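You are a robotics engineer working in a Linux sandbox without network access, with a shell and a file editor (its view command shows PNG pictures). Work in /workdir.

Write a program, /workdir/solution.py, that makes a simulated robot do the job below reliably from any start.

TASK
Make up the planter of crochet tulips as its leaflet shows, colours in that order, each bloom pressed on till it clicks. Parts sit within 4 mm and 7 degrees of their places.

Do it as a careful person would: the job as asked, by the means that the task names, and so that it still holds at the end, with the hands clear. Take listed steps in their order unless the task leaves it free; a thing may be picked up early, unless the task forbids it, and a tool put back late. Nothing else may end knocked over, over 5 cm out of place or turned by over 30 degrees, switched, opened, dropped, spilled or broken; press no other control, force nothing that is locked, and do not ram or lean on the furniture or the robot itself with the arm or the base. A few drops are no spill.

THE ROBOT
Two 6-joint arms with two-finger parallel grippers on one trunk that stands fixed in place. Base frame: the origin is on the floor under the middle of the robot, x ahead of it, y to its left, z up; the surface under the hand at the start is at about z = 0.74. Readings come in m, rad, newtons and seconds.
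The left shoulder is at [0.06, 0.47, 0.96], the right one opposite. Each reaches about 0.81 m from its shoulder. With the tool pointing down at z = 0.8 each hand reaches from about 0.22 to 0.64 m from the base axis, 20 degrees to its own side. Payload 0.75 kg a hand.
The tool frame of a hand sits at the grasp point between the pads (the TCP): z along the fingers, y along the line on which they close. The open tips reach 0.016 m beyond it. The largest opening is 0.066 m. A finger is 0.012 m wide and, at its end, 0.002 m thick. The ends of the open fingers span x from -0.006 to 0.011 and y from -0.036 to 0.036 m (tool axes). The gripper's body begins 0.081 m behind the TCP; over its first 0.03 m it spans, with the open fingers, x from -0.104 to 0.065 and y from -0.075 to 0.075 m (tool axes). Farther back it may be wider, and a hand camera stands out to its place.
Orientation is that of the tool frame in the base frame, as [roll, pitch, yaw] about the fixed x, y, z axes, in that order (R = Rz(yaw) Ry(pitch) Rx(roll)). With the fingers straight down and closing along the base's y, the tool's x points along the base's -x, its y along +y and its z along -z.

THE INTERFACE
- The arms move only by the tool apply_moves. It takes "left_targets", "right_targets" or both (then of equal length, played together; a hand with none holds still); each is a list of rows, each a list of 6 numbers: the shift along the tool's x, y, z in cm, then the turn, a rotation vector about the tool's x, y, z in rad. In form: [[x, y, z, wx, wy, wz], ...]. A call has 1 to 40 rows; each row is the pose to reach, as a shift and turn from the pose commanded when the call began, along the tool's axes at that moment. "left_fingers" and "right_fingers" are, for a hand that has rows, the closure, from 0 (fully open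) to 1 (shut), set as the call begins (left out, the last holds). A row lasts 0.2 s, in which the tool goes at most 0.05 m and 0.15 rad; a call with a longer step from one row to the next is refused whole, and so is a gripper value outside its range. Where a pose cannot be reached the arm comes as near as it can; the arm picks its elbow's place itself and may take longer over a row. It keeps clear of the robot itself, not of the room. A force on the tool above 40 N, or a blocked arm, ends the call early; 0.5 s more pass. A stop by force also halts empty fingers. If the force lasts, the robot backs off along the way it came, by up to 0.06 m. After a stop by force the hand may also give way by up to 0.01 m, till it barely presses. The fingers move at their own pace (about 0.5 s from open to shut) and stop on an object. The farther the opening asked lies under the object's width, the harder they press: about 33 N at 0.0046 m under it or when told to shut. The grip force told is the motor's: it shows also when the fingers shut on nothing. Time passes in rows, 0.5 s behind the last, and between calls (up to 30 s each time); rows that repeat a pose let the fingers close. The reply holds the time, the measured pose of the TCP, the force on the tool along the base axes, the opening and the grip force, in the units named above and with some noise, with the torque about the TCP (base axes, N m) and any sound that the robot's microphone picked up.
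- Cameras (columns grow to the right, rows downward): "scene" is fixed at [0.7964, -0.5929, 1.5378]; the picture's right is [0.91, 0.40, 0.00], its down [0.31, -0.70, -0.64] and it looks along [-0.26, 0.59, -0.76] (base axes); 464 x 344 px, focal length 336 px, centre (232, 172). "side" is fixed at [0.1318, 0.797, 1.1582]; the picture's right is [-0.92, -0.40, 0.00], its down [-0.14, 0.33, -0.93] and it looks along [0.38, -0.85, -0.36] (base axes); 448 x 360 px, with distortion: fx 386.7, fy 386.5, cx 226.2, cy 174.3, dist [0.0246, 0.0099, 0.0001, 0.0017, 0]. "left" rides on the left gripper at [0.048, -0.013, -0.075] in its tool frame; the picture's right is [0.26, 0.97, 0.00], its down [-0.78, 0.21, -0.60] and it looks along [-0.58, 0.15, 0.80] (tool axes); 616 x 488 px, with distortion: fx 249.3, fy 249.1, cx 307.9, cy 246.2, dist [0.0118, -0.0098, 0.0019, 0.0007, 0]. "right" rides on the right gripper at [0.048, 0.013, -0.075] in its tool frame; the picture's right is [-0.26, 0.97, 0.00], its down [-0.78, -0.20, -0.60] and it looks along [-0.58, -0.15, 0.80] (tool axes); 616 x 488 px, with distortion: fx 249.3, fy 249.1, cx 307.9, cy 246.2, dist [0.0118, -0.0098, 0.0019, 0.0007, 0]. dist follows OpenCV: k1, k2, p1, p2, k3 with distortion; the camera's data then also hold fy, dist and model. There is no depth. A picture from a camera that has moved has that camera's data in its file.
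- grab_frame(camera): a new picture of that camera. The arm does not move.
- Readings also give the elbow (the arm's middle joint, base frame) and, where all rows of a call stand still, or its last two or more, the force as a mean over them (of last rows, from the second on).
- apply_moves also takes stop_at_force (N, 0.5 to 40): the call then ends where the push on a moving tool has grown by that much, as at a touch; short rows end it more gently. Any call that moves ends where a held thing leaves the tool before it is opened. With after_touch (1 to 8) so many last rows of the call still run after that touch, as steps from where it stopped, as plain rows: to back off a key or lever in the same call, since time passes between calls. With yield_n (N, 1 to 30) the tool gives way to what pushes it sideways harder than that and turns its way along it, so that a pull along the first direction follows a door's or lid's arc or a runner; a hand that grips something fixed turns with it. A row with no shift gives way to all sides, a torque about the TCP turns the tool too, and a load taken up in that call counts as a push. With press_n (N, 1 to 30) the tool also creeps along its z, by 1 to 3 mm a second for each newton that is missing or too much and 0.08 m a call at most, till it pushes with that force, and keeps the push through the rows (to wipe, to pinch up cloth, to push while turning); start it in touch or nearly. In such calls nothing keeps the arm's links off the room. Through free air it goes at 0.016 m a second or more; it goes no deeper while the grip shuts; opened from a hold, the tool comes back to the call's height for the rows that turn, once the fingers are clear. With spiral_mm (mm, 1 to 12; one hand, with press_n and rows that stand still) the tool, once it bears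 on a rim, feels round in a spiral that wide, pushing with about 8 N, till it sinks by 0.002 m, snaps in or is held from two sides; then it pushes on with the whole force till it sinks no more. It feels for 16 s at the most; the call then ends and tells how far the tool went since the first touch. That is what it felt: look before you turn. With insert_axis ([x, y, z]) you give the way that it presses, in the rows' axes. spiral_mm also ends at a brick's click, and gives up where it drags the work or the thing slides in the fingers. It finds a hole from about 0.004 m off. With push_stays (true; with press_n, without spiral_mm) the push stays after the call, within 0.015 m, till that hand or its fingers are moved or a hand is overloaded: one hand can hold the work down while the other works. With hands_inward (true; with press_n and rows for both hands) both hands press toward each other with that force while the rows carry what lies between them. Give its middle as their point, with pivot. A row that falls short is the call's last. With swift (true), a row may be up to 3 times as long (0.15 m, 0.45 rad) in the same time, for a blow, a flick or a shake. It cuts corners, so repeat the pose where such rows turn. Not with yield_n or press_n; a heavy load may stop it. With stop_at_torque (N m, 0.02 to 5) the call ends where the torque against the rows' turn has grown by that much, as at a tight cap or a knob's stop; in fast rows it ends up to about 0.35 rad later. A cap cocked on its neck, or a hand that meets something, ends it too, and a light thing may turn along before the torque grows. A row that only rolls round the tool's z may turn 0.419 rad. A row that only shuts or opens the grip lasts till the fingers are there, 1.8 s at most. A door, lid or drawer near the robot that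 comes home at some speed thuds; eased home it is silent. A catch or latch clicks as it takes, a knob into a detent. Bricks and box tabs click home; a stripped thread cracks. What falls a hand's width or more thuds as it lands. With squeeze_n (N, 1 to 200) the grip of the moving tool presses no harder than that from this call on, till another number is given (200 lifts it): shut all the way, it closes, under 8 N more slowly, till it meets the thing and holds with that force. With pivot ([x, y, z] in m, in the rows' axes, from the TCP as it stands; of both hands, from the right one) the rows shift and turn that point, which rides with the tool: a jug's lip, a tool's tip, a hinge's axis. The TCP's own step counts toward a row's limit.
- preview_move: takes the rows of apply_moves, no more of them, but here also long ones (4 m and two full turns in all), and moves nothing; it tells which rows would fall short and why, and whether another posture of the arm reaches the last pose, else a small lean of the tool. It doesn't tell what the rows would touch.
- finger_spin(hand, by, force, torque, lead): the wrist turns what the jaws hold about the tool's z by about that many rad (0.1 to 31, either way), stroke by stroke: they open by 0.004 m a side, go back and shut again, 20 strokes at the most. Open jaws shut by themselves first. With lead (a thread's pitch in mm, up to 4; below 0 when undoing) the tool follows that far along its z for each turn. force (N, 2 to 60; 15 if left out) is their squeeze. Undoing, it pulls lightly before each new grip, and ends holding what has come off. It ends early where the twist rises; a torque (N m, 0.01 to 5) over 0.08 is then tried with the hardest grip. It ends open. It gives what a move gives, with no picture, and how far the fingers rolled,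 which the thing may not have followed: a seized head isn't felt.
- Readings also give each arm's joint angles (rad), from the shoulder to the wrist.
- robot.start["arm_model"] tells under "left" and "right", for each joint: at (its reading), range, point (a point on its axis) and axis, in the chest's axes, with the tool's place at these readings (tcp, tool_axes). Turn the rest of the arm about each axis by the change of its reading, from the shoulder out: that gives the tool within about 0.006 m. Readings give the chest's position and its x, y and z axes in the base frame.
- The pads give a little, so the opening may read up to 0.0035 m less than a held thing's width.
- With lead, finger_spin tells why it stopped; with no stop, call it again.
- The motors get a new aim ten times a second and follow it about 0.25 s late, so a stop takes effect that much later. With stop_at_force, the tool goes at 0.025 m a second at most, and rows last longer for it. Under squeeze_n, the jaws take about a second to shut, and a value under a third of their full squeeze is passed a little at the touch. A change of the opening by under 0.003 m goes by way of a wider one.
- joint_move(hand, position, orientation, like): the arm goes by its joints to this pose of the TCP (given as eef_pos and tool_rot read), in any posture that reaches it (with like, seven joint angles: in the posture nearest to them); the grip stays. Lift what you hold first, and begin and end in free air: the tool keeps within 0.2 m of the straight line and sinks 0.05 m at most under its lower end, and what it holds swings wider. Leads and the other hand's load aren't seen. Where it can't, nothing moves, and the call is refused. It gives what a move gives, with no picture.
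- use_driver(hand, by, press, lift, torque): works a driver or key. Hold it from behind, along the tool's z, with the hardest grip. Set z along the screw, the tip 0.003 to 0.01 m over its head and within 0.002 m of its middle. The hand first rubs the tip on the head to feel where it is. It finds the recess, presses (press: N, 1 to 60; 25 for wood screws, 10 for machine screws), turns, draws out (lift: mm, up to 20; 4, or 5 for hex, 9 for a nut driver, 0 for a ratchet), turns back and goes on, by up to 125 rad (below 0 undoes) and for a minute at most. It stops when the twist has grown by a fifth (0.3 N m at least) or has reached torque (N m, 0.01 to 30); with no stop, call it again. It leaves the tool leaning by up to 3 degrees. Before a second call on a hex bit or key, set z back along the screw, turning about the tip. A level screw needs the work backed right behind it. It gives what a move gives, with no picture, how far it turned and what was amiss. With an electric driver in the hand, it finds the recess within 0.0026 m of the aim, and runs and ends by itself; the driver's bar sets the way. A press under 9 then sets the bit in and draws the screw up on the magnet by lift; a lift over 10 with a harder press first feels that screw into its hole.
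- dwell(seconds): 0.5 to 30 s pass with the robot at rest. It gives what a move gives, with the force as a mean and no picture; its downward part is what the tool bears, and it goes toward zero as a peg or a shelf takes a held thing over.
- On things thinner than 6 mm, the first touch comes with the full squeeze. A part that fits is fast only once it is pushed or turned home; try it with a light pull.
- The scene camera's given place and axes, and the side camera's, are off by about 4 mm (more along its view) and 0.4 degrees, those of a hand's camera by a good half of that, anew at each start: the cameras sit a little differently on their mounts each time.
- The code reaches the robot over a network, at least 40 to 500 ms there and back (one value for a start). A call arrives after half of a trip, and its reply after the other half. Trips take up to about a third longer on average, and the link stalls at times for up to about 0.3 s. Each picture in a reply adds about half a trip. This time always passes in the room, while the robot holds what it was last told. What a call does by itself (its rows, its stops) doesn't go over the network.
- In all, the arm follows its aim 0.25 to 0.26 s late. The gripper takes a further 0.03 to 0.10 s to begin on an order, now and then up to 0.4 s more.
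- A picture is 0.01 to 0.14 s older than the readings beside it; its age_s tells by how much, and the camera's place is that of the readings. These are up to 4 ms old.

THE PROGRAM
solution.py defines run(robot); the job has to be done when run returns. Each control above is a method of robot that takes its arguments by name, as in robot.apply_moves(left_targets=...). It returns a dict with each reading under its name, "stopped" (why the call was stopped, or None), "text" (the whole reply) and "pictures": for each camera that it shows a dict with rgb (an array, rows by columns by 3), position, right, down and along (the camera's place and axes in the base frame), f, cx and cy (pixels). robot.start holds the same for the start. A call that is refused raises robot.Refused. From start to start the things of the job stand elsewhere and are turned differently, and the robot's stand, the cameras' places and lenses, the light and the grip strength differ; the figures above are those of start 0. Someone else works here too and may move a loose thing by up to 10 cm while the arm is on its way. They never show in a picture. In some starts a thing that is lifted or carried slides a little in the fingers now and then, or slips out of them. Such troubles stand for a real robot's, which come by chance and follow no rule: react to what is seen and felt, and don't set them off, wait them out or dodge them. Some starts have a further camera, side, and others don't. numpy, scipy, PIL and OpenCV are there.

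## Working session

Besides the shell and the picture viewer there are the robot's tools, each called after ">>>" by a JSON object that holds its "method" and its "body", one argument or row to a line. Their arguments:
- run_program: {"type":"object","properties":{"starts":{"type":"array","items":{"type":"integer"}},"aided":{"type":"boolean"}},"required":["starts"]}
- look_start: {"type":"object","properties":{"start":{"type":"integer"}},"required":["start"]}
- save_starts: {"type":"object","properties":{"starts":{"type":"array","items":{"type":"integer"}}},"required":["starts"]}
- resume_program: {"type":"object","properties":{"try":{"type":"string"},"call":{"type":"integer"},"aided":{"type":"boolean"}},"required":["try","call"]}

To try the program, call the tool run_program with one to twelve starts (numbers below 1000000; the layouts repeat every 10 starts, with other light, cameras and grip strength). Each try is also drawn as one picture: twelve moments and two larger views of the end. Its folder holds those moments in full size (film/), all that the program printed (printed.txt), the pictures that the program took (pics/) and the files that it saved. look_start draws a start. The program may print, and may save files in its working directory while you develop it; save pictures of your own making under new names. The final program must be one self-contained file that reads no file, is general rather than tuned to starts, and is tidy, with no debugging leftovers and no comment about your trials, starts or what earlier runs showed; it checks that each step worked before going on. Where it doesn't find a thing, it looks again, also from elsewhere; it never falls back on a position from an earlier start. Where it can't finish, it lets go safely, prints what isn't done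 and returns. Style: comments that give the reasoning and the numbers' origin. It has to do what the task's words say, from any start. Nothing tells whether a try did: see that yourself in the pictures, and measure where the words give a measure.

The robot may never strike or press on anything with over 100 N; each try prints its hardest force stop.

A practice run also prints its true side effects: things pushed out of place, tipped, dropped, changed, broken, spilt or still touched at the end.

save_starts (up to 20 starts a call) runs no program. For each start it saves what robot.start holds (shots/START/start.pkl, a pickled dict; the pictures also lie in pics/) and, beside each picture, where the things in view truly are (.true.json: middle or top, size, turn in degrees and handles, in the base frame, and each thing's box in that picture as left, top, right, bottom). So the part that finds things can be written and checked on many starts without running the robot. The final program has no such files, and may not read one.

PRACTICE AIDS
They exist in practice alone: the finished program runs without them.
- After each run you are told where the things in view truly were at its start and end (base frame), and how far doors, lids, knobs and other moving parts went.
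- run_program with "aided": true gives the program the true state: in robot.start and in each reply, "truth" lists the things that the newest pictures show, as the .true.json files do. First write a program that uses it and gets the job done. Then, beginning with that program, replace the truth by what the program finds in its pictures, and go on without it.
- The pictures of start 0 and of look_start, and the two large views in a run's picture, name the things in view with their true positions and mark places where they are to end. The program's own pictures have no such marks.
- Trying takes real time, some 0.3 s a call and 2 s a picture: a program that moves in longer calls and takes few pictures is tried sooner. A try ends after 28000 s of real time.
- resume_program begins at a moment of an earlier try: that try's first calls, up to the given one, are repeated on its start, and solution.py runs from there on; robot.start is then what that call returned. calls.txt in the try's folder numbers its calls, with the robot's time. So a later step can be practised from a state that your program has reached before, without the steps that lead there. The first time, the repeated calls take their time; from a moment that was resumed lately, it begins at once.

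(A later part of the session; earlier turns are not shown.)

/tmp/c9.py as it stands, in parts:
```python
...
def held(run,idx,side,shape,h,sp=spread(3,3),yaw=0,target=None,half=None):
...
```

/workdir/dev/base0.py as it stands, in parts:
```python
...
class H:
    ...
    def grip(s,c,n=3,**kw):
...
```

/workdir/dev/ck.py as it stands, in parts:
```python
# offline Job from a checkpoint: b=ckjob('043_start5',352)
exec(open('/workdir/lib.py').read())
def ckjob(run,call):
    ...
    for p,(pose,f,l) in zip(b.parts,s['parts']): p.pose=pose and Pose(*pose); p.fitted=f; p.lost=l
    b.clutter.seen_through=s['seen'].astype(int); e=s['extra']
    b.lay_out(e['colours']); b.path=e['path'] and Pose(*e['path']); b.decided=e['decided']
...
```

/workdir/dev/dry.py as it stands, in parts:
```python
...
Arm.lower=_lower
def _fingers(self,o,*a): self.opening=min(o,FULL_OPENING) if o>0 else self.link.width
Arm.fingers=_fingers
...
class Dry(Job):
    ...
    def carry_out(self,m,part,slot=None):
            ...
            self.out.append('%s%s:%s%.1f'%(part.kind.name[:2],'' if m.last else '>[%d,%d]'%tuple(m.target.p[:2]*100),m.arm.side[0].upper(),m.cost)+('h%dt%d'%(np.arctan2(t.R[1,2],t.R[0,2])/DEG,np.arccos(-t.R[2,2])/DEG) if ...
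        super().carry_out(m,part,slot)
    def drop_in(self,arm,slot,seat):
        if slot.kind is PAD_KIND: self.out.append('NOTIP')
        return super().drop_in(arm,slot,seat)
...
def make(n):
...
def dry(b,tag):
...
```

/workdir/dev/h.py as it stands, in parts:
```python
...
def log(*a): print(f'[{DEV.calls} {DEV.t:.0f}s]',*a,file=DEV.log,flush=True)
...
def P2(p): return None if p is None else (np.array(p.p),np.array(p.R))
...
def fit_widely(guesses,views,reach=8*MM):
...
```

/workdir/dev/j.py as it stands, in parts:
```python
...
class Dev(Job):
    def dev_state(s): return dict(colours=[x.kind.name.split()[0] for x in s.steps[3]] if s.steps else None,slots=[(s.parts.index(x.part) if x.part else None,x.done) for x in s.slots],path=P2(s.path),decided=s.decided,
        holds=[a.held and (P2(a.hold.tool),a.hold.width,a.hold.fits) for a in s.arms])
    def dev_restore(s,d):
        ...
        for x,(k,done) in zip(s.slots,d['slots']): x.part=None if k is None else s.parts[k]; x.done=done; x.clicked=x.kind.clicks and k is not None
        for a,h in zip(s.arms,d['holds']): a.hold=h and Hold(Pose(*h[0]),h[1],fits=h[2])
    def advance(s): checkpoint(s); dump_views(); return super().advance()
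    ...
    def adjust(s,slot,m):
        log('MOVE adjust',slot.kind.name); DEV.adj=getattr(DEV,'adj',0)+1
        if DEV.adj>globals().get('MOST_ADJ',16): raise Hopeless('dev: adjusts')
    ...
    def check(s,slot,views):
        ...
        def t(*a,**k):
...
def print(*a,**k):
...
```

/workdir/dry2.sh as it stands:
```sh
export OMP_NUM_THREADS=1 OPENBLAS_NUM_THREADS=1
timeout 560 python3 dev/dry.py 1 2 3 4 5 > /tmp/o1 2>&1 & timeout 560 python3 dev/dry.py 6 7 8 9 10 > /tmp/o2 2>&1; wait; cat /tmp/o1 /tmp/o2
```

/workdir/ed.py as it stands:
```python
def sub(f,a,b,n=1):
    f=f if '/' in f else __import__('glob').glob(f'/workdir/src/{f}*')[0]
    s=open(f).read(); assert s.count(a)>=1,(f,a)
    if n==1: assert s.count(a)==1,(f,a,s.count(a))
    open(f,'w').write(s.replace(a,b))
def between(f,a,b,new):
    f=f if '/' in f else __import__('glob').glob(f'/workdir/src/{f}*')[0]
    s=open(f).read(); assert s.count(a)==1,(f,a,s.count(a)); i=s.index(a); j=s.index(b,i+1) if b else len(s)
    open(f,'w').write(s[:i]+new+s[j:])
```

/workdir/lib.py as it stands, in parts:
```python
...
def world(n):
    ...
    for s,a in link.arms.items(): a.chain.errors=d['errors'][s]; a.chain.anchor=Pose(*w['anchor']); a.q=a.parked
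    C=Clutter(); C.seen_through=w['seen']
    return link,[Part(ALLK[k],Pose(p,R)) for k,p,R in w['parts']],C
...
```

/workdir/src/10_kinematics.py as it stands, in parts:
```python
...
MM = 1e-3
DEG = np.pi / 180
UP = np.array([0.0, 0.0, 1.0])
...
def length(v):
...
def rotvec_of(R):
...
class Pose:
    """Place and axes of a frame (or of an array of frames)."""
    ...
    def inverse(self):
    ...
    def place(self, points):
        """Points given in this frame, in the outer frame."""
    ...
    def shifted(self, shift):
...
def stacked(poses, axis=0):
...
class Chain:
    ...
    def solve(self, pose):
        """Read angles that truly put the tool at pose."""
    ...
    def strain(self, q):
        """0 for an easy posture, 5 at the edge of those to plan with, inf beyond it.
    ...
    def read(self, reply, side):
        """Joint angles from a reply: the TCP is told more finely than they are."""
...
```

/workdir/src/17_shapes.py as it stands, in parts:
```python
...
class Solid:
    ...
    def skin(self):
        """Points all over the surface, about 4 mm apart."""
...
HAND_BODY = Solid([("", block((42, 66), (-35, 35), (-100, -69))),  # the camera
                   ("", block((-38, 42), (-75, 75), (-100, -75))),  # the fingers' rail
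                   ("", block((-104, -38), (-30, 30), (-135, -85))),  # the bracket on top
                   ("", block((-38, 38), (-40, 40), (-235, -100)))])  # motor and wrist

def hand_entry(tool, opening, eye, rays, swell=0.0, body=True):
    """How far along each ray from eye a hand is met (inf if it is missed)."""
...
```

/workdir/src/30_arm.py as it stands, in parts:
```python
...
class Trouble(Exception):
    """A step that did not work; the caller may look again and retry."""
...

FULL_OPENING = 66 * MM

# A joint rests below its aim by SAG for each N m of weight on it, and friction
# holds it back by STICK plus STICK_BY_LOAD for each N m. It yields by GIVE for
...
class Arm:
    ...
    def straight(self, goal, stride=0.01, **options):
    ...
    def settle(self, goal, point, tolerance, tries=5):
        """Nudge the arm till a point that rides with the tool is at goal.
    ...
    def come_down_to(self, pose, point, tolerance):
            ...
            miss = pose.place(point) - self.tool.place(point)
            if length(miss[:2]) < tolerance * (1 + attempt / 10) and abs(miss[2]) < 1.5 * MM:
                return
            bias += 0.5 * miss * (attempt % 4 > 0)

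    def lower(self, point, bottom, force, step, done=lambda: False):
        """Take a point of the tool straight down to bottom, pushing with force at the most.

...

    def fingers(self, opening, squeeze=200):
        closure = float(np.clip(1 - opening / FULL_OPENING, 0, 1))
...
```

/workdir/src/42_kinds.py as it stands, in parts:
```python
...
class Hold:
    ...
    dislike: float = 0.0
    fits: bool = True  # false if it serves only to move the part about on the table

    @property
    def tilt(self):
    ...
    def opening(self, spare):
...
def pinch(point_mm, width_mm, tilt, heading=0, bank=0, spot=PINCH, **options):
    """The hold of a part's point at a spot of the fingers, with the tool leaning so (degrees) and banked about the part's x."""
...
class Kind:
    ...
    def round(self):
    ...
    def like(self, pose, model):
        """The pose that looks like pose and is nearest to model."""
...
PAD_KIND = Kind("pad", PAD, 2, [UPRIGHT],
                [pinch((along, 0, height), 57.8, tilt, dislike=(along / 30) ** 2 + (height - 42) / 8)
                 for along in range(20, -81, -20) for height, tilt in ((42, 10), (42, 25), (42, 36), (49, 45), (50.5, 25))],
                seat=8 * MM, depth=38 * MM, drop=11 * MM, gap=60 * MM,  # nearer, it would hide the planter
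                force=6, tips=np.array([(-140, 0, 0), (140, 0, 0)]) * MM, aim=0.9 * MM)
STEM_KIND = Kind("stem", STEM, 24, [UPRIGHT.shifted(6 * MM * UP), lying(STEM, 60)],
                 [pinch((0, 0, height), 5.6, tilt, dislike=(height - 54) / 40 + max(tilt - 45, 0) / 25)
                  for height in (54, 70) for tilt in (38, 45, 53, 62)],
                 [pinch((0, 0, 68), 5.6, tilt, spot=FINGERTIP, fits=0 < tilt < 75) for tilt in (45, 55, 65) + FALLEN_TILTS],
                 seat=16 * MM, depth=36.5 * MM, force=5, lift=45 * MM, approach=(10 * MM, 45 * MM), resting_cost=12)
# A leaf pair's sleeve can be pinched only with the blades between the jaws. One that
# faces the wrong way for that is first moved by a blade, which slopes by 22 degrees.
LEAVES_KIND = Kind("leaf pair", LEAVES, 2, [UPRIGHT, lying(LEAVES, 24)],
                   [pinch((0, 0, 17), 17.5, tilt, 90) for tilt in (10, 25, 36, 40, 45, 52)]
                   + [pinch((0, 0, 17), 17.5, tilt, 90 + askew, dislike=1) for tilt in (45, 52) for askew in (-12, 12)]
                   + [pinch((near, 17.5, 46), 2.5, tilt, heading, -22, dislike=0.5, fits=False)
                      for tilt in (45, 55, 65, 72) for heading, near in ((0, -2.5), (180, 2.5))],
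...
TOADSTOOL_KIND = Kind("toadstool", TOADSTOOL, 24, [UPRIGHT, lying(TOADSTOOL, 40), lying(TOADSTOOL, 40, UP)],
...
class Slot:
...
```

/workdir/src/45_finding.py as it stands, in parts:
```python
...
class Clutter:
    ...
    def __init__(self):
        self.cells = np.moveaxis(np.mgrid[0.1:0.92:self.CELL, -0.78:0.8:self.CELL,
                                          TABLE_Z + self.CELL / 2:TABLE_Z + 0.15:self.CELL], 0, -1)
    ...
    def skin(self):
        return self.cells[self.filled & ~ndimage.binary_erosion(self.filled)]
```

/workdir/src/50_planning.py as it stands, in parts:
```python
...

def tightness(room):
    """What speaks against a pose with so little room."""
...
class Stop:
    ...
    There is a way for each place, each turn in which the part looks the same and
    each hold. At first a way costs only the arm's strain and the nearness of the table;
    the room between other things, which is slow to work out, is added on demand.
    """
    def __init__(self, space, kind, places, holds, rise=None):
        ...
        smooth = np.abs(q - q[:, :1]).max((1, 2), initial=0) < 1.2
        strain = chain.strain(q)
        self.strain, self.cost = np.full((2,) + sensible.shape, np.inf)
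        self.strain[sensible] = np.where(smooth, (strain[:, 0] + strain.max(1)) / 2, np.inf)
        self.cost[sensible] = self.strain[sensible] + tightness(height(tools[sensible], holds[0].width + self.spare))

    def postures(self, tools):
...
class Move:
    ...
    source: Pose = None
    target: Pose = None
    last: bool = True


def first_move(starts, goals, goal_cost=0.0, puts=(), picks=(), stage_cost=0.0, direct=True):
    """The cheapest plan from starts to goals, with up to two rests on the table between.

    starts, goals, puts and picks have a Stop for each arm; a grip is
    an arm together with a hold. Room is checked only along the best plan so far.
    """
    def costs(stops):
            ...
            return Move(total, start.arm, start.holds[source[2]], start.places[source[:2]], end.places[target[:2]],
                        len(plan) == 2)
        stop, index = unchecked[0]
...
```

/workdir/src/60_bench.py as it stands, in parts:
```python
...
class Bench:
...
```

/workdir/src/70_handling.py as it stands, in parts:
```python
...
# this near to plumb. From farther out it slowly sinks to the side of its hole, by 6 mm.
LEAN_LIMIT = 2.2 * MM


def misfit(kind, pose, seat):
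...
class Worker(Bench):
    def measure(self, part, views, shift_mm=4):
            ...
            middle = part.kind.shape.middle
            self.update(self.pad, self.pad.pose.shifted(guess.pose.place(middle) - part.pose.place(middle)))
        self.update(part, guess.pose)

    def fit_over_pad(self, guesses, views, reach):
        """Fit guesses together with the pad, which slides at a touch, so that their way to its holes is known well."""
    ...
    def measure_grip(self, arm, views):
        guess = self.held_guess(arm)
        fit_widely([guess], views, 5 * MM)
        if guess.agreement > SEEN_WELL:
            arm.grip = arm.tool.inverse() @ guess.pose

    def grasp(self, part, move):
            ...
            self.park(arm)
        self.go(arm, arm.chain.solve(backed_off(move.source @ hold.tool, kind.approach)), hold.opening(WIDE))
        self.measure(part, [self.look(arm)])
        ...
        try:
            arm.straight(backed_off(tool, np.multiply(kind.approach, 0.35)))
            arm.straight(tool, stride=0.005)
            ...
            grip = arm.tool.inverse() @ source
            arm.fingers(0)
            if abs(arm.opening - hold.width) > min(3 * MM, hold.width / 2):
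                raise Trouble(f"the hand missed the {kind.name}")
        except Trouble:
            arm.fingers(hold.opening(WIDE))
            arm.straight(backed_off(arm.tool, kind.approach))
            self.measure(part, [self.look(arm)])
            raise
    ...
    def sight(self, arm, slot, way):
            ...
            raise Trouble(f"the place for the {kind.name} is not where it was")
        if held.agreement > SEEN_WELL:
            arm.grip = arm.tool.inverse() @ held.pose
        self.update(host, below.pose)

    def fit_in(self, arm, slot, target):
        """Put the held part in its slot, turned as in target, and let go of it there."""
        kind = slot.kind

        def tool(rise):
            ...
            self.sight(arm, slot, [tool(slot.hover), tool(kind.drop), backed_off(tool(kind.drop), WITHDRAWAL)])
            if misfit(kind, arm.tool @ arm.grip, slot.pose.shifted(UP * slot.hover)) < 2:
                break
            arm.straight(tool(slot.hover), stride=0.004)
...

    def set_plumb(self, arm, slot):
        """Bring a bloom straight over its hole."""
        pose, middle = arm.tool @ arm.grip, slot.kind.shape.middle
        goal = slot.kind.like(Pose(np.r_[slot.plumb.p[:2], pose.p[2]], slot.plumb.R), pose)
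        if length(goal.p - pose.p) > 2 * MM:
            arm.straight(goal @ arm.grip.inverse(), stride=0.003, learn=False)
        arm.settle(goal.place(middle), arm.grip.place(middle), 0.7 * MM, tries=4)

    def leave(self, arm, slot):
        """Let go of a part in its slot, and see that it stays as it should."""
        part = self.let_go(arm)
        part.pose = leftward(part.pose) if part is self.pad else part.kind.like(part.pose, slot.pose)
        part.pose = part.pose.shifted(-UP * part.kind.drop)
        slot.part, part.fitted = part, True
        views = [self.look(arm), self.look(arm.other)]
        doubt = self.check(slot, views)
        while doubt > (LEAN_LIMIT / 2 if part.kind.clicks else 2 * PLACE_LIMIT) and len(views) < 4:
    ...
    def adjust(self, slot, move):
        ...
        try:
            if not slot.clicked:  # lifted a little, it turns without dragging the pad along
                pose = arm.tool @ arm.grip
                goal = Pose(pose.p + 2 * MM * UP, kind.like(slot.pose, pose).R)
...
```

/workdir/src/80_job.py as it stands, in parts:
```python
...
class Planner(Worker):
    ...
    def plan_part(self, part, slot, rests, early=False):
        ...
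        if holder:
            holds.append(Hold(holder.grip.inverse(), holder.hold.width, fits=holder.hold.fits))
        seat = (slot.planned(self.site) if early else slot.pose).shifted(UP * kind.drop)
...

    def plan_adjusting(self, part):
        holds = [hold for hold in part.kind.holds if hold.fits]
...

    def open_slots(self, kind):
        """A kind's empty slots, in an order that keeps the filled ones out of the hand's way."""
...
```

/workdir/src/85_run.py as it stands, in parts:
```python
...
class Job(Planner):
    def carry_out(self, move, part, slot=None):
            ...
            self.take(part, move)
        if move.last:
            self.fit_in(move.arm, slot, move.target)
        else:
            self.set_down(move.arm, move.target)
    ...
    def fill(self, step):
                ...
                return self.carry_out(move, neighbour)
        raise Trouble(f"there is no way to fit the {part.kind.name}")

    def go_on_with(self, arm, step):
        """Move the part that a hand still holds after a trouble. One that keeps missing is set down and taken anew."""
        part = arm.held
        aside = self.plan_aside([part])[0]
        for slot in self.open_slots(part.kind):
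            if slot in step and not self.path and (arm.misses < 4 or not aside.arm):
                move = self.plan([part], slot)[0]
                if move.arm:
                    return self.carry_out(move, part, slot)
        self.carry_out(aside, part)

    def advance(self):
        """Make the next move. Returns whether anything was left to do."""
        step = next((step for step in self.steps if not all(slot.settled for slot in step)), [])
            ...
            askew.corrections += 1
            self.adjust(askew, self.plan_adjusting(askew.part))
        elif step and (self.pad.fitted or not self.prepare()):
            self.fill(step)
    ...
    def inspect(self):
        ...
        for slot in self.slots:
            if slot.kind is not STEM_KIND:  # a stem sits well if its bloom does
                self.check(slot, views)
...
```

```bash
cd /workdir && cp -r src src_ctx9 && cat > /tmp/e1.py <<'EOF'
import sys; sys.path.insert(0,'/workdir')
from ed import *
# A: trunk
sub('17','''def hand_entry(''','''# The robot's trunk is a beam along the table's near side. This is its upper front edge,
# measured in pictures, and moved out by what the robot's own guard keeps free.
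TRUNK_X, TRUNK_Z = 0.17 + 12 * MM, 0.833 + 12 * MM
TRUNK_SKIN = np.array([(TRUNK_X - max(way, 0), y, TRUNK_Z + min(way, 0))
                       for way in np.arange(-10, 11) * 0.01 for y in np.arange(-0.6, 0.6, 0.01)])


def hand_entry(''')
sub('45','np.mgrid[0.1:0.92:self.CELL','np.mgrid[0.18:0.92:self.CELL')
sub('45','return self.cells[self.filled & ~ndimage.binary_erosion(self.filled)]','''"""Points on it, and on the trunk, whose grey passes for the table's in pictures."""
        return np.vstack([self.cells[self.filled & ~ndimage.binary_erosion(self.filled)], TRUNK_SKIN])''')
sub('50','''def tightness(room):''','''def off_trunk(tools):
    """The gap between the hand's corners and the robot's trunk in each pose."""
    x, z = (tools.R[..., k, :] @ HAND_BODY.corners.T + tools.p[..., k, None] for k in (0, 2))
    return np.maximum(x - TRUNK_X, z - TRUNK_Z).min(-1)


def tightness(room):''')
sub('50','''each hold. At first a way costs only the arm's strain and the nearness of the table;
    the room between other things, which is slow to work out, is added on demand.''','''each hold. At first a way costs only the arm's strain and the nearness of trunk and
    table; the room between other things, which is slow to work out, is added on demand.''')
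sub('50','''        strain = chain.strain(q)
        self.strain, self.cost = np.full((2,) + sensible.shape, np.inf)
        self.strain[sensible] = np.where(smooth, (strain[:, 0] + strain.max(1)) / 2, np.inf)
''','''        strain = chain.strain(q)
        cramp = tightness(np.minimum(off_trunk(tools[sensible]), off_trunk(backed_off(tools[sensible], self.away))))
        self.strain, self.cost = np.full((2,) + sensible.shape, np.inf)
        self.strain[sensible] = np.where(smooth, (strain[:, 0] + strain.max(1)) / 2 + cramp, np.inf)
''')
# B: moves carry their approach
sub('50','''    target: Pose = None
    last: bool = True
''','''    target: Pose = None
    last: bool = True
    away: tuple = None  # from where the open hand comes
    spare: float = None  # and with how much spare opening

    @property
    def spoilt(self):
        """Whether the part has turned so far in the fingers that the move has to be planned anew."""
        return length(rotvec_of(self.arm.grip.R @ self.hold.tool.R)) > 6 * DEG
''')
sub('50','''                        len(plan) == 2)''','''                        len(plan) == 2, start.away, start.spare)''')
sub('42','''    fits: bool = True  # false if it serves only to move the part about on the table
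''','''    fits: bool = True  # false if it serves only to move the part about on the table
    squeeze: float = FULL_SQUEEZE
''')
sub('30','''FULL_OPENING = 66 * MM
''','''FULL_OPENING = 66 * MM
FULL_SQUEEZE = 200  # N; this lifts the limit
''')
sub('30','def fingers(self, opening, squeeze=200):','def fingers(self, opening, squeeze=FULL_SQUEEZE):')
sub('42','''# faces the wrong way for that is first moved by a blade, which slopes by 22 degrees.
''','''# faces the wrong way for that is first moved by a blade, which slopes by 22 degrees.
# The sleeve has facets, and a hard squeeze would roll it from an edge onto one of them.
''')
sub('42','''                   [pinch((0, 0, 17), 17.5, tilt, 90) for tilt in (10, 25, 36, 40, 45, 52)]
                   + [pinch((0, 0, 17), 17.5, tilt, 90 + askew, dislike=1) for tilt in (45, 52) for askew in (-12, 12)]
''','''                   [pinch((0, 0, 17), 17.8, tilt, 90 + askew, dislike=abs(askew) / 12, squeeze=12)
                    for tilt in (10, 25, 36, 40, 45, 52) for askew in (0, -12, 12) if tilt > 10 or not askew]
''')
sub('30','''            if length(miss[:2]) < tolerance * (1 + attempt / 10) and abs(miss[2]) < 1.5 * MM:
                return
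            bias += 0.5 * miss * (attempt % 4 > 0)
''','''            if length(miss[:2]) < tolerance * (1 + attempt / 10) and abs(miss[2]) < 1.5 * MM:
                return
            if attempt > 1 and length(miss) > 5 * MM:
                raise Trouble(f"something holds the {self.side} hand back")
            bias = np.clip(bias + 0.5 * miss * (attempt % 4 > 0), -4 * MM, 4 * MM)
''')
# handling
sub('70','''            self.update(self.pad, self.pad.pose.shifted(guess.pose.place(middle) - part.pose.place(middle)))
        self.update(part, guess.pose)
''','''            self.update(self.pad, self.pad.pose.shifted(guess.pose.place(middle) - part.pose.place(middle)))
        else:
            self.update(part, guess.pose)
''')
sub('70','''        guess = self.held_guess(arm)
        fit_widely([guess], views, 5 * MM)
        if guess.agreement > SEEN_WELL:
''','''        guess = self.held_guess(arm)
        (fit_widely if len(views) > 1 else fit)([guess], views, 6 * MM)  # one picture is matched by wrong poses too
        if guess.agreement > SEEN_WELL:
''')
sub('70','''        self.go(arm, arm.chain.solve(backed_off(move.source @ hold.tool, kind.approach)), hold.opening(WIDE))''','''        self.go(arm, arm.chain.solve(backed_off(move.source @ hold.tool, move.away)), hold.opening(move.spare))''')
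sub('70','np.multiply(kind.approach, 0.35)','np.multiply(move.away, 0.35)')
sub('70','''            arm.fingers(0)
''','''            arm.fingers(0, hold.squeeze)
''')
sub('70','''            arm.fingers(hold.opening(WIDE))
            arm.straight(backed_off(arm.tool, kind.approach))
''','''            arm.fingers(hold.opening(move.spare))
            arm.straight(backed_off(arm.tool, move.away))
''')
sub('70','''        if held.agreement > SEEN_WELL:
            arm.grip = arm.tool.inverse() @ held.pose
        self.update(host, below.pose)
''','''        self.update(host, below.pose)
        if held.agreement < SEEN_WELL:
            arm.misses += 2
            raise Trouble(f"the {kind.name} can't be made out in the fingers")
        arm.grip = arm.tool.inverse() @ held.pose
''')
sub('70','''    def fit_in(self, arm, slot, target):
        """Put the held part in its slot, turned as in target, and let go of it there."""
        kind = slot.kind
''','''    def fit_in(self, move, slot):
        """Put the held part in its slot and let go of it there, unless the move is spoilt on the way."""
        arm, kind, target = move.arm, slot.kind, move.target
''')
sub('70','''            if misfit(kind, arm.tool @ arm.grip, slot.pose.shifted(UP * slot.hover)) < 2:
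''','''            if move.spoilt:
                return
            if misfit(kind, arm.tool @ arm.grip, slot.pose.shifted(UP * slot.hover)) < 2:
''')
between('70','    def set_plumb(self, arm, slot):','    def leave(self','''    def set_plumb(self, arm, slot):
        """Bring a bloom straight over its hole, held so lightly that it turns in the fingers as its stem asks."""
        middle = slot.kind.shape.middle
        arm.fingers(0, LIGHT_SQUEEZE)
        for attempt in range(4):
            guess = self.held_guess(arm)
            self.fit_over_pad([guess], [self.look(arm), self.look(arm.other)], 4 * MM)
            if guess.agreement > SEEN_WELL:
                arm.grip = arm.tool.inverse() @ guess.pose
            at = (arm.tool @ arm.grip).place(middle)
            goal = np.r_[slot.plumb.p[:2], at[2]]
            if length(goal - at) < LEAN_LIMIT / 2:
                return
            arm.settle(goal, arm.grip.place(middle), 0.6 * MM)

''')
sub('70','''LEAN_LIMIT = 2.2 * MM
''','''LEAN_LIMIT = 2.2 * MM
LIGHT_SQUEEZE = 3  # N; a firmer grip would make the stem a lever that drags the pad along
''')
sub('70','''        try:
            if not slot.clicked:  # lifted a little''','''        try:
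            own, way_out = self.look(arm), arm.chain.solve(stacked([arm.tool, backed_off(arm.tool, WITHDRAWAL)]))
            self.measure_grip(arm, [own, self.watch(arm.other, slot.part.skin[::20], [own.pose.p], 0.15, [], way_out)])
            if not slot.clicked:  # lifted a little''')
# planner and job
sub('80','holds.append(Hold(holder.grip.inverse(), holder.hold.width, fits=holder.hold.fits))','holds.append(replace(holder.hold, tool=holder.grip.inverse(), dislike=0))')
between('80','    def plan_adjusting(self, part):','    def open_slots','''    def plan_adjusting(self, slot):
        """The move that takes a slot's part as it sits and leaves it as it should sit, in the little room that there is."""
        part, holds = slot.part, [hold for hold in slot.kind.holds if hold.fits]
        spaces = self.spaces([part])
        starts, goals = ([Stop(space, part.kind, pose[None], holds, rise=0) for space in spaces]
                         for pose in (part.pose, part.kind.like(slot.plumb, part.pose)))
        return first_move(starts, goals)

''')
sub('85','''        if move.last:
            self.fit_in(move.arm, slot, move.target)
''','''        if move.spoilt:
            return
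        if move.last:
            self.fit_in(move, slot)
''')
sub('85','''        raise Trouble(f"there is no way to fit the {part.kind.name}")
''','''        for part in [part for kind in kinds for part in self.loose(kind)]:
            part.lost = True  # it may lie otherwise than it seemed to
        raise Trouble(f"there is no way to fit the {part.kind.name}")
''')
between('85','    def go_on_with(self, arm, step):','    def advance','''    def go_on_with(self, arm, step):
        """Move the part that a hand still holds. One that keeps missing is set down, to be taken anew."""
        part = arm.held
        self.park(arm.other)
        slots = [slot for slot in self.open_slots(part.kind) if slot in step and not self.path]
        onward = ((self.plan([part], slot)[0], slot) for slot in slots)
        aside = ((self.plan_aside([part])[0], None) for _ in range(1))
        for move, slot in itertools.chain(*((onward, aside) if arm.misses < 4 else (aside, onward))):
            if move.arm:
                return self.carry_out(move, part, slot)
        self.put_away(arm)

''')
sub('85','''            self.adjust(askew, self.plan_adjusting(askew.part))
''','''            move = self.plan_adjusting(askew)
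            if move.arm:
                self.adjust(askew, move)
''')
sub('85','''            if slot.kind is not STEM_KIND:  # a stem sits well if its bloom does''','''            if slot.kind not in (PAD_KIND, STEM_KIND):  # these sit well if the blooms do''')
EOF
python3 /tmp/e1.py && sed -i "s/b.clutter.seen_through=s\['seen'\].astype(int)/b.clutter.seen_through=s['seen'].astype(int)[-len(b.clutter.cells):]/" dev/h.py dev/ck.py && sed -i "s/C.seen_through=w\['seen'\]/C.seen_through=w['seen'][-len(C.cells):]/" lib.py && python3 -c "
import numpy as np
print(len(np.mgrid[0.1:0.92:0.01]),len(np.mgrid[0.18:0.92:0.01]),np.mgrid[0.1:0.92:0.01][-1],np.mgrid[0.18:0.92:0.01][-1])"; sed -n 1,50p lib.py | cut -c1-200
```

```text
82 74 0.9099999999999996 0.9100000000000006
import sys,glob,pickle,time,types,os; sys.path.insert(0,'/workdir')
for _f in sorted(glob.glob('/workdir/src/*.py')): exec(compile(open(_f).read(),_f,'exec'))
from mont import mont
from tools_truth import truth
np.set_printoptions(precision=2,suppress=True,linewidth=170)
def toview(d,link):
    v=View.__new__(View); v.__dict__.update({k:x for k,x in d.items() if k not in('hands','cache','tool')}); v.pose=Pose(*d['pose']); v.arm=link.arms[d['side']]; o=v.arm.other
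    v.other=(o,o.chain.solve(Pose(np.array([0.30,np.sign(o.chain.shoulder[1])*0.5,1.05]),leaning(0,0.1))),.066)
    if 'hands' in d:
        p,R,op=d['hands'][o.side]; v.other=(o,o.chain.solve(Pose(p,R)),op); v.tools={s:Pose(*h[:2]) for s,h in d['hands'].items()}
    return v
def bgr(v,rot=True): return np.ascontiguousarray(v.rgb[::-1,::-1,::-1] if rot else v.rgb[...,::-1])
def survey(n):
    d=pickle.load(open(f'/workdir/data/cal{n}.pkl','rb'))
    link=Link(types.SimpleNamespace(start=d['start']))
    for s,a in link.arms.items(): a.chain.errors=d['errors'][s]
    V=[toview(x,link) for x in d['views']]
    for a in link.arms.values(): a.learn_camera([v for v in V if v.arm is a])
    return link,V,d['points']
PAL={'other':(128,128,0),'white':(255,255,255),'dark':(60,60,60),'shade':(40,60,120),'table':(120,160,220),'purple':(140,0,220),'pink':(255,130,200),'soil':(110,60,10),'clay':(255,110,40),'wood':(240,
def labim(L): return np.array([PAL[k][::-1] for k in COLOUR],np.uint8)[L]
def crop(v,gs,px=300,c=None,half=None,gamma=.7,lab=False,found=True):
    """zoom on guesses with model outline (cyan) and found edges (magenta)"""
    if c is None: c=gs[0].pose.place(gs[0].shape.corners).mean(0)
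    if half is None: half=length(gs[0].pose.place(gs[0].shape.corners)-c).max()*1.2
    uv=v.project(c); h=half/v.pixel_size(c); k=px/(2*h)
    M=np.array([[-k,0,px/2+k*uv[0]],[0,-k,px/2+k*uv[1]]])
    im=cv2.warpAffine(labim(v.labels) if lab else (255*(v.rgb[...,::-1]/255.)**gamma).astype(np.uint8),M,(px,px),flags=cv2.INTER_NEAREST if lab else cv2.INTER_CUBIC)
    def dots(P,col):
        for x,y in v.project(P)@M[:,:2].T+M[:,2]:
            if 0<=x<px and 0<=y<px: cv2.circle(im,(int(x*4),int(y*4)),4,col,-1,cv2.LINE_AA,2)
    for g in gs:
        P=g.shape.outline(g.pose.local(v.pose.p))[0]
        if len(P): dots(g.pose.place(P),(255,255,0))
        if found:
            e=trace(g,v,2*MM,True); ok=np.isfinite(e.offset)
            if ok.any(): dots(e.points[ok]+e.outward[ok]*e.offset[ok,None],(255,0,255))
    return im
ALLK={k.name:k for k in [PLANTER_KIND,PAD_KIND,RACK_KIND,STEM_KIND,LEAVES_KIND,TOADSTOOL_KIND,*BLOOM_KINDS.values()]}
def world(n):
    d=pickle.load(open(f'/workdir/data/cal{n}.pkl','rb')); w=pickle.load(open(f'/workdir/data/world{n}.pkl','rb'))
    link=Link(types.SimpleNamespace(start=d['start']))
    for s,a in link.arms.items(): a.chain.errors=d['errors'][s]; a.chain.anchor=Pose(*w['anchor']); a.q=a.parked
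    C=Clutter(); C.seen_through=w['seen'][-len(C.cells):]
    return link,[Part(ALLK[k],Pose(p,R)) for k,p,R in w['parts']],C
SHAPES=dict(PLANTER=PLANTER,PAD=PAD,EYELETS=EYELETS,RACK=RACK,STEM=STEM,LEAVES=LEAVES,TOADSTOOL=TOADSTOOL,**BLOOMS)
def rundir(r):
    return sorted(glob.glob(f'/workdir/runs/{r}*' if r else '/workdir/runs/*'))[-1]
View.rgb=cached_property(lambda v:cv2.imread(v.file)[...,::-1].copy()); View.rgb.__set_name__(View,'rgb')
def load(r=''):
```

```bash
cd /workdir && cat > /tmp/e2.py <<'EOF'
import sys; sys.path.insert(0,'/workdir')
from ed import *
between('85','        onward = ((self.plan','        self.put_away(arm)\n\n    def advance','''        for slot in slots + [None] if arm.misses < 4 else [None] + slots:
            move = (self.plan([part], slot) if slot else self.plan_aside([part]))[0]
            if move.arm:
                return self.carry_out(move, part, slot)
''')
between('80','        spaces = self.spaces([part])\n        starts, goals = (','    def open_slots','''        poses = stacked([part.pose, part.kind.like(slot.plumb, part.pose)])
        stops = [Stop(space, part.kind, poses, holds, rise=0) for space in self.spaces([part])]
        while True:
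            costs = np.array([stop.cost.sum(0) for stop in stops]) + [hold.dislike for hold in holds]
            side, turned, hold = np.unravel_index(costs.argmin(), costs.shape)
            stop, ways = stops[side], [(place, turned, hold) for place in range(2)]
            if np.isinf(costs.min()):
                return Move()
            if stop.checked.issuperset(ways):
                return Move(costs.min(), stop.arm, holds[hold], stop.places[0, turned], away=stop.away, spare=stop.spare)
            for way in ways:
                stop.check(way)

''')
sub('dev/j.py',"holds=[a.held and (P2(a.hold.tool),a.hold.width,a.hold.fits) for a in s.arms])","holds=[a.held and (P2(a.hold.tool),a.hold.width,a.hold.fits,a.hold.squeeze) for a in s.arms])")
sub('dev/j.py',"a.hold=h and Hold(Pose(*h[0]),h[1],fits=h[2])","a.hold=h and Hold(Pose(*h[0]),h[1],0,*h[2:])")
sub('dev/j.py',"log('MOVE adjust',slot.kind.name);","t=m.source@m.hold.tool; log('MOVE adjust',s.slots.index(slot),slot.kind.name,m.arm.side,'%.1f'%m.cost,'h%d t%d'%(np.arctan2(t.R[1,2],t.R[0,2])/DEG,m.hold.tilt));")
sub('dev/j.py',"        super().carry_out(m,part,slot)\n","        super().carry_out(m,part,slot)\n        if m.arm.held: log('MOVE spoilt',rotvec_of(m.hold.tool.R@m.arm.grip.R)/DEG)\n")
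EOF
python3 /tmp/e2.py && sed -i 's/^def _fingers(self,o,\*a)/def _fingers(self,o,*a,**k)/' dev/dry.py && sh dry2.sh 2>&1 | cut -c1-900
```

```text
1 site [52,6,100] 9s pa>[28,4]:L3.0 DRAG:L0.9@19[52,6,100] pa:L1.2 (27,87) (34,117) st:L0.1 (21,102) st:L0.4 (21,102) st:L0.4 (21,102) st:L0.0 (21,102) st:L0.5 (21,117) le:L1.9 (26,72) le:L2.0 (26,57) le>[26,-3]:L5.9 le:R2.0 (21,91) le:L2.1 (21,72) le>[65,48]:L5.6 le:L2.2 (26,87) re>[34,-10]:R3.2 re:L0.0 (21,116) ye:L0.0 (21,116) pu:R0.6 (21,84) wh:R0.1 (21,106) pi:R0.1 (21,106) to:R0.1 (21,91) DONE 38s
2 site [40,1,177] 10s pa>[37,-15]:R2.9 re>[37,36]:L4.2 DRAG:L0.0@0[40,1,177] pa:R1.2 (27,93) (27,63) st:L0.0 (21,101) st:L0.4 (21,101) st:L0.4 (26,101) st:L0.0 (21,101) st:L0.5 (26,102) le:L1.9 (21,116) le:L2.3 (17,132) le:L3.9 (21,104) le>[61,13]:L5.4 le:L2.0 (17,117) le>[63,50]:L5.4 le:L2.1 (17,117) re:L0.0 (21,123) ye:R0.6 (17,108) pu:R0.5 (21,106) wh:R0.1 (17,137) pi:R2.7 (21,108) to>[34,-15]:L10.7 to:R0.9 (26,108) DONE 41s
3 site [40,-1,72] 20s wh>[55,-19]:R3.0 pa>[28,37]:L3.2 to>[61,54]:L6.8 DRAG:L0.1@0[40,-1,72] pa:L1.3 (27,97) (27,67) st:L0.0 (21,99) st:L0.4 (21,98) st:L0.4 (21,98) st:L0.0 (21,98) st:L0.5 (21,98) le>[44,48]:L5.4 le:L2.4 (21,114) le:L1.9 (17,114) le>[39,57]:L5.1 le:L2.1 (21,114) le>[52,49]:L5.8 le:L2.1 (21,114) le>[57,48]:L6.8 le:L2.1 (17,114) re:L0.1 (21,112) ye:R1.4 (17,101) pu:R0.0 (21,108) wh:R0.0 (17,123) pi:R0.1 (17,123) to:L1.2 (17,114) DONE 71s
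4 site [48,4,80] 58s pu>[31,-14]:R2.9 pi>[55,-21]:R2.9 ye>[25,13]:L3.1 DRAG:L0.0@0[48,4,80] re>[25,26]:L7.0 pa:L1.2 (27,104) (27,74) st:L0.0 (26,88) st:L0.4 (21,103) st:L0.4 (21,103) st:L0.0 (21,103) st:L0.5 (26,88) le:L2.2 (21,89) le:L2.1 (21,104) le:L2.2 (21,104) le:L2.3 (26,103) le>[65,48]:L5.9 le:L2.1 (17,104) re:L0.0 (21,103) ye:L0.0 (17,118) pu:R0.2 (37,103) wh:R0.0 (21,117) pi:R0.0 (21,117) to:L0.6 (21,104) DONE 106s
5 site [52,-1,73] 4s pa>[64,-37]:R3.8 DRAG:R0.8@-19[52,-1,73] pa:R1.5 (27,94) (34,64) st:L0.4 (21,100) st:L0.5 (26,85) st:L0.4 (21,100) st:L0.5 (26,84) st:L0.0 (26,84) le:L2.3 (26,100) le:L2.1 (21,115) le>[32,10]:L5.6 le:R2.1 (26,65) le>[62,35]:L5.3 le:L2.2 (21,100) le>[60,31]:L6.3 le:L2.1 (17,115) re:R2.9 (17,110) ye:L0.0 (21,114) pu:R0.2 (21,94) wh:R0.0 (21,109) pi:R0.0 (21,109) to:R0.2 (21,110) DONE 34s
6 site [46,-4,67] 6s pi>[27,-27]:R2.9 pa>[36,-40]:R3.7 DRAG:R0.7@0[46,-4,67] pa:R1.4 (27,84) (34,114) st:L0.1 (21,104) st:L0.4 (21,104) st:L0.4 (21,104) st:L0.5 (26,89) st:L0.0 (21,89) le:L2.1 (21,104) le:L1.9 (17,119) le:L3.6 (17,119) le:L2.2 (21,104) le>[62,34]:L5.7 le:L2.1 (17,104) re:R0.7 (17,119) ye:R0.4 (21,103) pu:R0.1 (21,103) wh:R0.0 (21,103) pi:R0.0 (21,103) to:L1.1 (21,105) DONE 28s
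7 site [36,0,75] 13s ye>[33,-32]:R2.8 pa>[26,-40]:R3.5 DRAG:R0.5@0[36,0,75] pa:R1.2 (27,96) (27,66) st:L0.0 (26,97) st:L0.4 (26,97) st:L0.4 (21,112) st:L0.0 (26,112) st:L0.5 (26,97) le:L2.1 (21,112) le:L4.9 (17,128) le:L4.0 (21,100) le>[54,44]:L5.4 le:L2.1 (21,113) le>[27,21]:L5.8 le:L2.2 (21,113) re:R0.4 (17,113) ye:R0.0 (21,127) pu:R0.5 (17,128) wh:R0.0 (21,112) pi:R0.0 (21,112) !!! there is no way to fit the toadstool 42s
8 site [34,-1,81] 76s ye>[34,-32]:R2.8 pi>[53,-35]:R3.3 pa>[59,50]:L3.5 DRAG:R0.5@0[34,-1,81] pa:L1.2 (27,89) (34,119) st:L0.0 (21,90) st:L0.4 (21,105) st:L0.4 (26,105) st:L0.0 (26,104) st:L0.5 (21,105) le:L1.6 (21,135) le:L2.1 (21,120) le:L4.0 (21,105) le:L4.7 (21,105) le>[30,20]:L5.4 le:L2.2 (21,105) re:R0.3 (21,116) ye:R0.0 (17,116) pu:L6.7 (17,106) wh:R0.0 (17,116) pi:R0.0 (17,116) !!! there is no way to fit the toadstool 119s
9 site [34,6,89] 54s pi>[27,-21]:R3.0 pa>[29,47]:L3.4 DRAG:L0.1@0[34,6,89] pa:L1.2 (27,96) (27,66) st:L0.0 (21,97) st:L0.4 (21,112) st:L0.4 (26,97) st:L0.0 (26,82) st:L0.5 (21,112) le:L1.5 (21,143) le:L1.8 (21,143) le:L1.9 (21,112) le>[58,45]:L5.2 le:L2.1 (21,112) le>[63,43]:L6.2 le:L2.1 (17,112) re:R0.9 (21,112) ye:R0.2 (21,97) pu:R3.6 (17,127) wh:R0.0 (21,112) pi:R0.0 (21,112) to:L1.1 (21,97) DONE 89s
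10 site [44,-1,71] 7s ye>[44,-31]:R2.8 pa>[30,-38]:R3.5 DRAG:R0.5@-20[44,-1,71] pa:R1.2 (27,91) (27,61) st:L0.0 (21,101) st:L0.4 (21,101) st:L0.4 (21,101) st:L0.5 (26,101) st:L0.0 (21,101) le:L2.4 (21,101) le:L2.1 (17,116) le:L2.0 (21,116) le:L2.8 (21,116) le>[64,34]:L5.7 le:L2.1 (17,116) re:R0.8 (17,123) ye:R0.1 (21,108) pu:R0.0 (21,107) wh:R0.0 (21,107) pi:R0.0 (21,107) to:R0.3 (21,108) DONE 27s
```

```bash
cd /workdir && cat > /tmp/d7.py <<'EOF'
import sys
__name__='x'
exec(open('/workdir/dev/dry.py').read())
n=int(sys.argv[1]); b=make(n)
class Halt(Exception): pass
fill=b.fill
def f(step):
    if step[0].kind is TOADSTOOL_KIND: raise Halt
    fill(step)
b.fill=f
try: dry(b,n)
except Halt: pass
slot=b.slots[-1]; part=b.loose(TOADSTOOL_KIND)[0]; print('toad',part.pose.p,'slot',slot.pose.p)
holds=TOADSTOOL_KIND.holds
for sp in b.spaces([part]):
    for nm,st in (('start',Stop(sp,part.kind,part.pose[None],holds)),('goal',Stop(sp,part.kind,slot.pose[None],holds,slot.hover))):
        s0=st.strain[0].copy()
        for w in np.argwhere(np.isfinite(st.cost)): st.check(tuple(w))
        print(sp.arm.side,nm,'strain',s0.min(0),'cost',st.cost[0].min(0))
        if nm=='goal':
            for k in range(24):
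                if np.isfinite(s0[k]).any(): t=st.places[0,k]@holds[3].tool; print('   ',k,'h%d'%(np.arctan2(t.R[1,2],t.R[0,2])/DEG),s0[k].round(1),st.cost[0,k].round(1))
EOF
export OMP_NUM_THREADS=1 OPENBLAS_NUM_THREADS=1; python3 /tmp/d7.py 7 > /tmp/o1 2>&1 & python3 /tmp/d7.py 8 > /tmp/o2 2>&1; wait; cat /tmp/o1 /tmp/o2 | cut -c1-160
```

```text
toad [0.55 0.27 0.74] slot [ 0.32 -0.12  0.78]
left start strain [0. 0. 0. 0. 0. 0.] cost [0. 0. 0. 0. 0. 0.]
left goal strain [ inf 0.17 0.01 0.   0.   0.  ] cost [inf inf inf inf inf inf]
    11 h-119 [inf inf 1.1 0.3 0.1 0.1] [inf inf inf inf inf inf]
    12 h-104 [inf 0.9 0.1 0.  0.  0. ] [inf inf inf inf inf inf]
    13 h-89 [inf 0.3 0.  0.1 0.2 0. ] [inf inf inf inf inf inf]
    14 h-74 [inf 0.2 0.  1.1 3.5 0.5] [inf inf inf inf inf inf]
    15 h-59 [inf 0.2 0.  1.5 inf 1.1] [inf inf inf inf inf inf]
    16 h-44 [inf 0.3 0.  0.2 0.6 inf] [inf inf inf inf inf inf]
    17 h-29 [inf 0.7 0.1 0.  0.6 inf] [inf inf inf inf inf inf]
    18 h-14 [inf inf 0.6 0.2 0.9 inf] [inf inf inf inf inf inf]
right start strain [inf inf inf inf inf inf] cost [inf inf inf inf inf inf]
right goal strain [0. 0. 0. 0. 0. 0.] cost [ inf 1.54 0.08 0.06 0.03 0.  ]
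    0 h75 [0.  0.1 0.5 0.2 0.  0.5] [inf 1.7 0.5 0.3 0.  0.5]
    1 h90 [0. 0. 0. 0. 0. 0.] [inf inf 0.1 0.1 0.  0. ]
    2 h105 [0. 0. 0. 0. 0. 0.] [inf inf 0.1 0.1 0.  0. ]
    3 h120 [0. 0. 0. 0. 0. 0.] [inf 2.2 0.6 0.1 0.  0. ]
    4 h135 [0. 0. 0. 0. 0. 0.] [inf inf 2.1 0.2 0.  0. ]
    5 h150 [0. 0. 0. 0. 0. 0.] [inf inf inf inf 0.8 0.5]
    6 h165 [0.  0.  0.  0.  0.  0.3] [inf inf inf inf inf inf]
    7 h-179 [0.  0.  0.  0.1 1.8 inf] [inf inf inf inf inf inf]
    8 h-164 [0.  0.  0.1 2.4 inf inf] [inf inf inf inf inf inf]
    9 h-149 [0.1 0.2 0.5 inf inf inf] [inf inf inf inf inf inf]
    10 h-134 [3.3 4.1 4.1 inf inf inf] [inf inf inf inf inf inf]
    12 h-104 [1.8 3.9 4.1 inf inf inf] [inf inf inf inf inf inf]
    13 h-89 [0.  0.2 0.2 inf inf inf] [inf inf inf inf inf inf]
    14 h-74 [0.  0.  0.  0.2 2.9 inf] [inf inf inf inf inf inf]
    15 h-59 [0.  0.  0.  0.  0.1 0.6] [inf inf inf inf inf inf]
    16 h-44 [0.  0.  0.  0.  0.3 inf] [inf inf inf inf inf inf]
    17 h-29 [0.  0.  0.  0.  0.6 inf] [inf inf inf inf inf inf]
    18 h-14 [0.  0.  0.  0.  0.9 inf] [inf inf inf inf inf inf]
    19 h0 [0.  0.  0.  0.  0.7 inf] [inf inf 1.2 0.3 2.8 inf]
    20 h15 [0.  0.  0.  0.  0.9 inf] [inf inf 0.1 0.1 inf inf]
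    21 h30 [0.  0.1 0.4 0.2 1.1 inf] [inf 2.2 0.5 0.2 2.7 inf]
    22 h45 [0.  0.3 inf 1.9 inf inf] [inf 1.6 inf 2.  inf inf]
    23 h60 [0.  0.4 inf 1.6 2.  inf] [inf 1.5 inf 1.7 2.  inf]
toad [0.68 0.14 0.74] slot [ 0.31 -0.14  0.78]
left start strain [ inf  inf 0.93 0.25 0.24 0.19] cost [ inf  inf 0.93 0.25 0.24 0.21]
left goal strain [ inf 0.66 0.04 0.01 0.   0.  ] cost [inf inf inf inf inf inf]
    11 h-113 [inf inf 2.1 0.3 0.1 0.1] [inf inf inf inf inf inf]
    12 h-98 [inf inf 0.2 0.  0.  0. ] [inf inf inf inf inf inf]
    13 h-83 [inf 1.  0.1 0.2 0.4 0.1] [inf inf inf inf inf inf]
    14 h-68 [inf 0.7 0.  0.7 inf inf] [inf inf inf inf inf inf]
    15 h-53 [inf 0.9 0.1 0.2 1.1 1.8] [inf inf inf inf inf inf]
    16 h-38 [inf 3.4 0.2 0.  0.7 inf] [inf inf inf inf inf inf]
    17 h-23 [inf inf 1.1 0.3 1.7 inf] [inf inf inf inf inf inf]
    18 h-8 [inf inf inf inf  7. inf] [inf inf inf inf inf inf]
right start strain [inf inf inf inf inf inf] cost [inf inf inf inf inf inf]
right goal strain [0. 0. 0. 0. 0. 0.] cost [ inf 1.51 0.06 0.06 0.03 0.  ]
    0 h81 [0.  0.1 0.2 0.  0.1 1.8] [inf 1.6 0.2 0.1 0.1 1.8]
    1 h96 [0.  0.  0.  0.  0.  0.2] [inf inf 0.1 0.1 0.  0.2]
    2 h111 [0. 0. 0. 0. 0. 0.] [inf inf 0.1 0.1 0.  0. ]
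    3 h126 [0. 0. 0. 0. 0. 0.] [inf 2.2 0.6 0.1 0.  0. ]
    4 h141 [0. 0. 0. 0. 0. 0.] [inf inf 2.1 0.2 0.  0. ]
    5 h156 [0. 0. 0. 0. 0. 0.] [inf inf inf inf 0.8 0.5]
    6 h171 [0.  0.  0.  0.  0.1 1. ] [inf inf inf inf inf inf]
    7 h-173 [0.  0.  0.  0.1 inf inf] [inf inf inf inf inf inf]
    8 h-158 [0.1 0.2 0.3 1.5 inf inf] [inf inf inf inf inf inf]
    9 h-143 [2.4 4.4 4.9 inf inf inf] [inf inf inf inf inf inf]
    11 h-113 [2.9 4.9 inf inf inf inf] [inf inf inf inf inf inf]
    12 h-98 [0.1 0.2 0.3 2.  inf inf] [inf inf inf inf inf inf]
    13 h-83 [0.  0.  0.  0.2 inf inf] [inf inf inf inf inf inf]
    14 h-68 [0.  0.  0.  0.  0.1 1.7] [inf inf inf inf inf inf]
    15 h-53 [0.  0.  0.  0.  0.3 1.7] [inf inf inf inf inf inf]
    16 h-38 [0.  0.  0.  0.  0.7 inf] [inf inf inf inf inf inf]
    17 h-23 [0.  0.  0.  0.1 1.7 inf] [inf inf inf inf inf inf]
    18 h-8 [0.  0.  0.  0.1 1.8 inf] [inf inf inf inf inf inf]
    19 h6 [0.  0.  0.  0.1 1.5 inf] [inf inf 1.2 inf inf inf]
    20 h21 [0.  0.1 0.1 0.1 2.  inf] [inf inf 0.2 inf inf inf]
    21 h36 [0.  0.3 1.2 0.3 1.9 inf] [inf 2.3 1.3 1.1 inf inf]
    22 h51 [0.  0.5 inf inf inf inf] [inf 1.8 inf inf inf inf]
    23 h66 [0.  0.3 1.7 0.4 2.6 inf] [inf 1.5 1.8 0.5 inf inf]
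```

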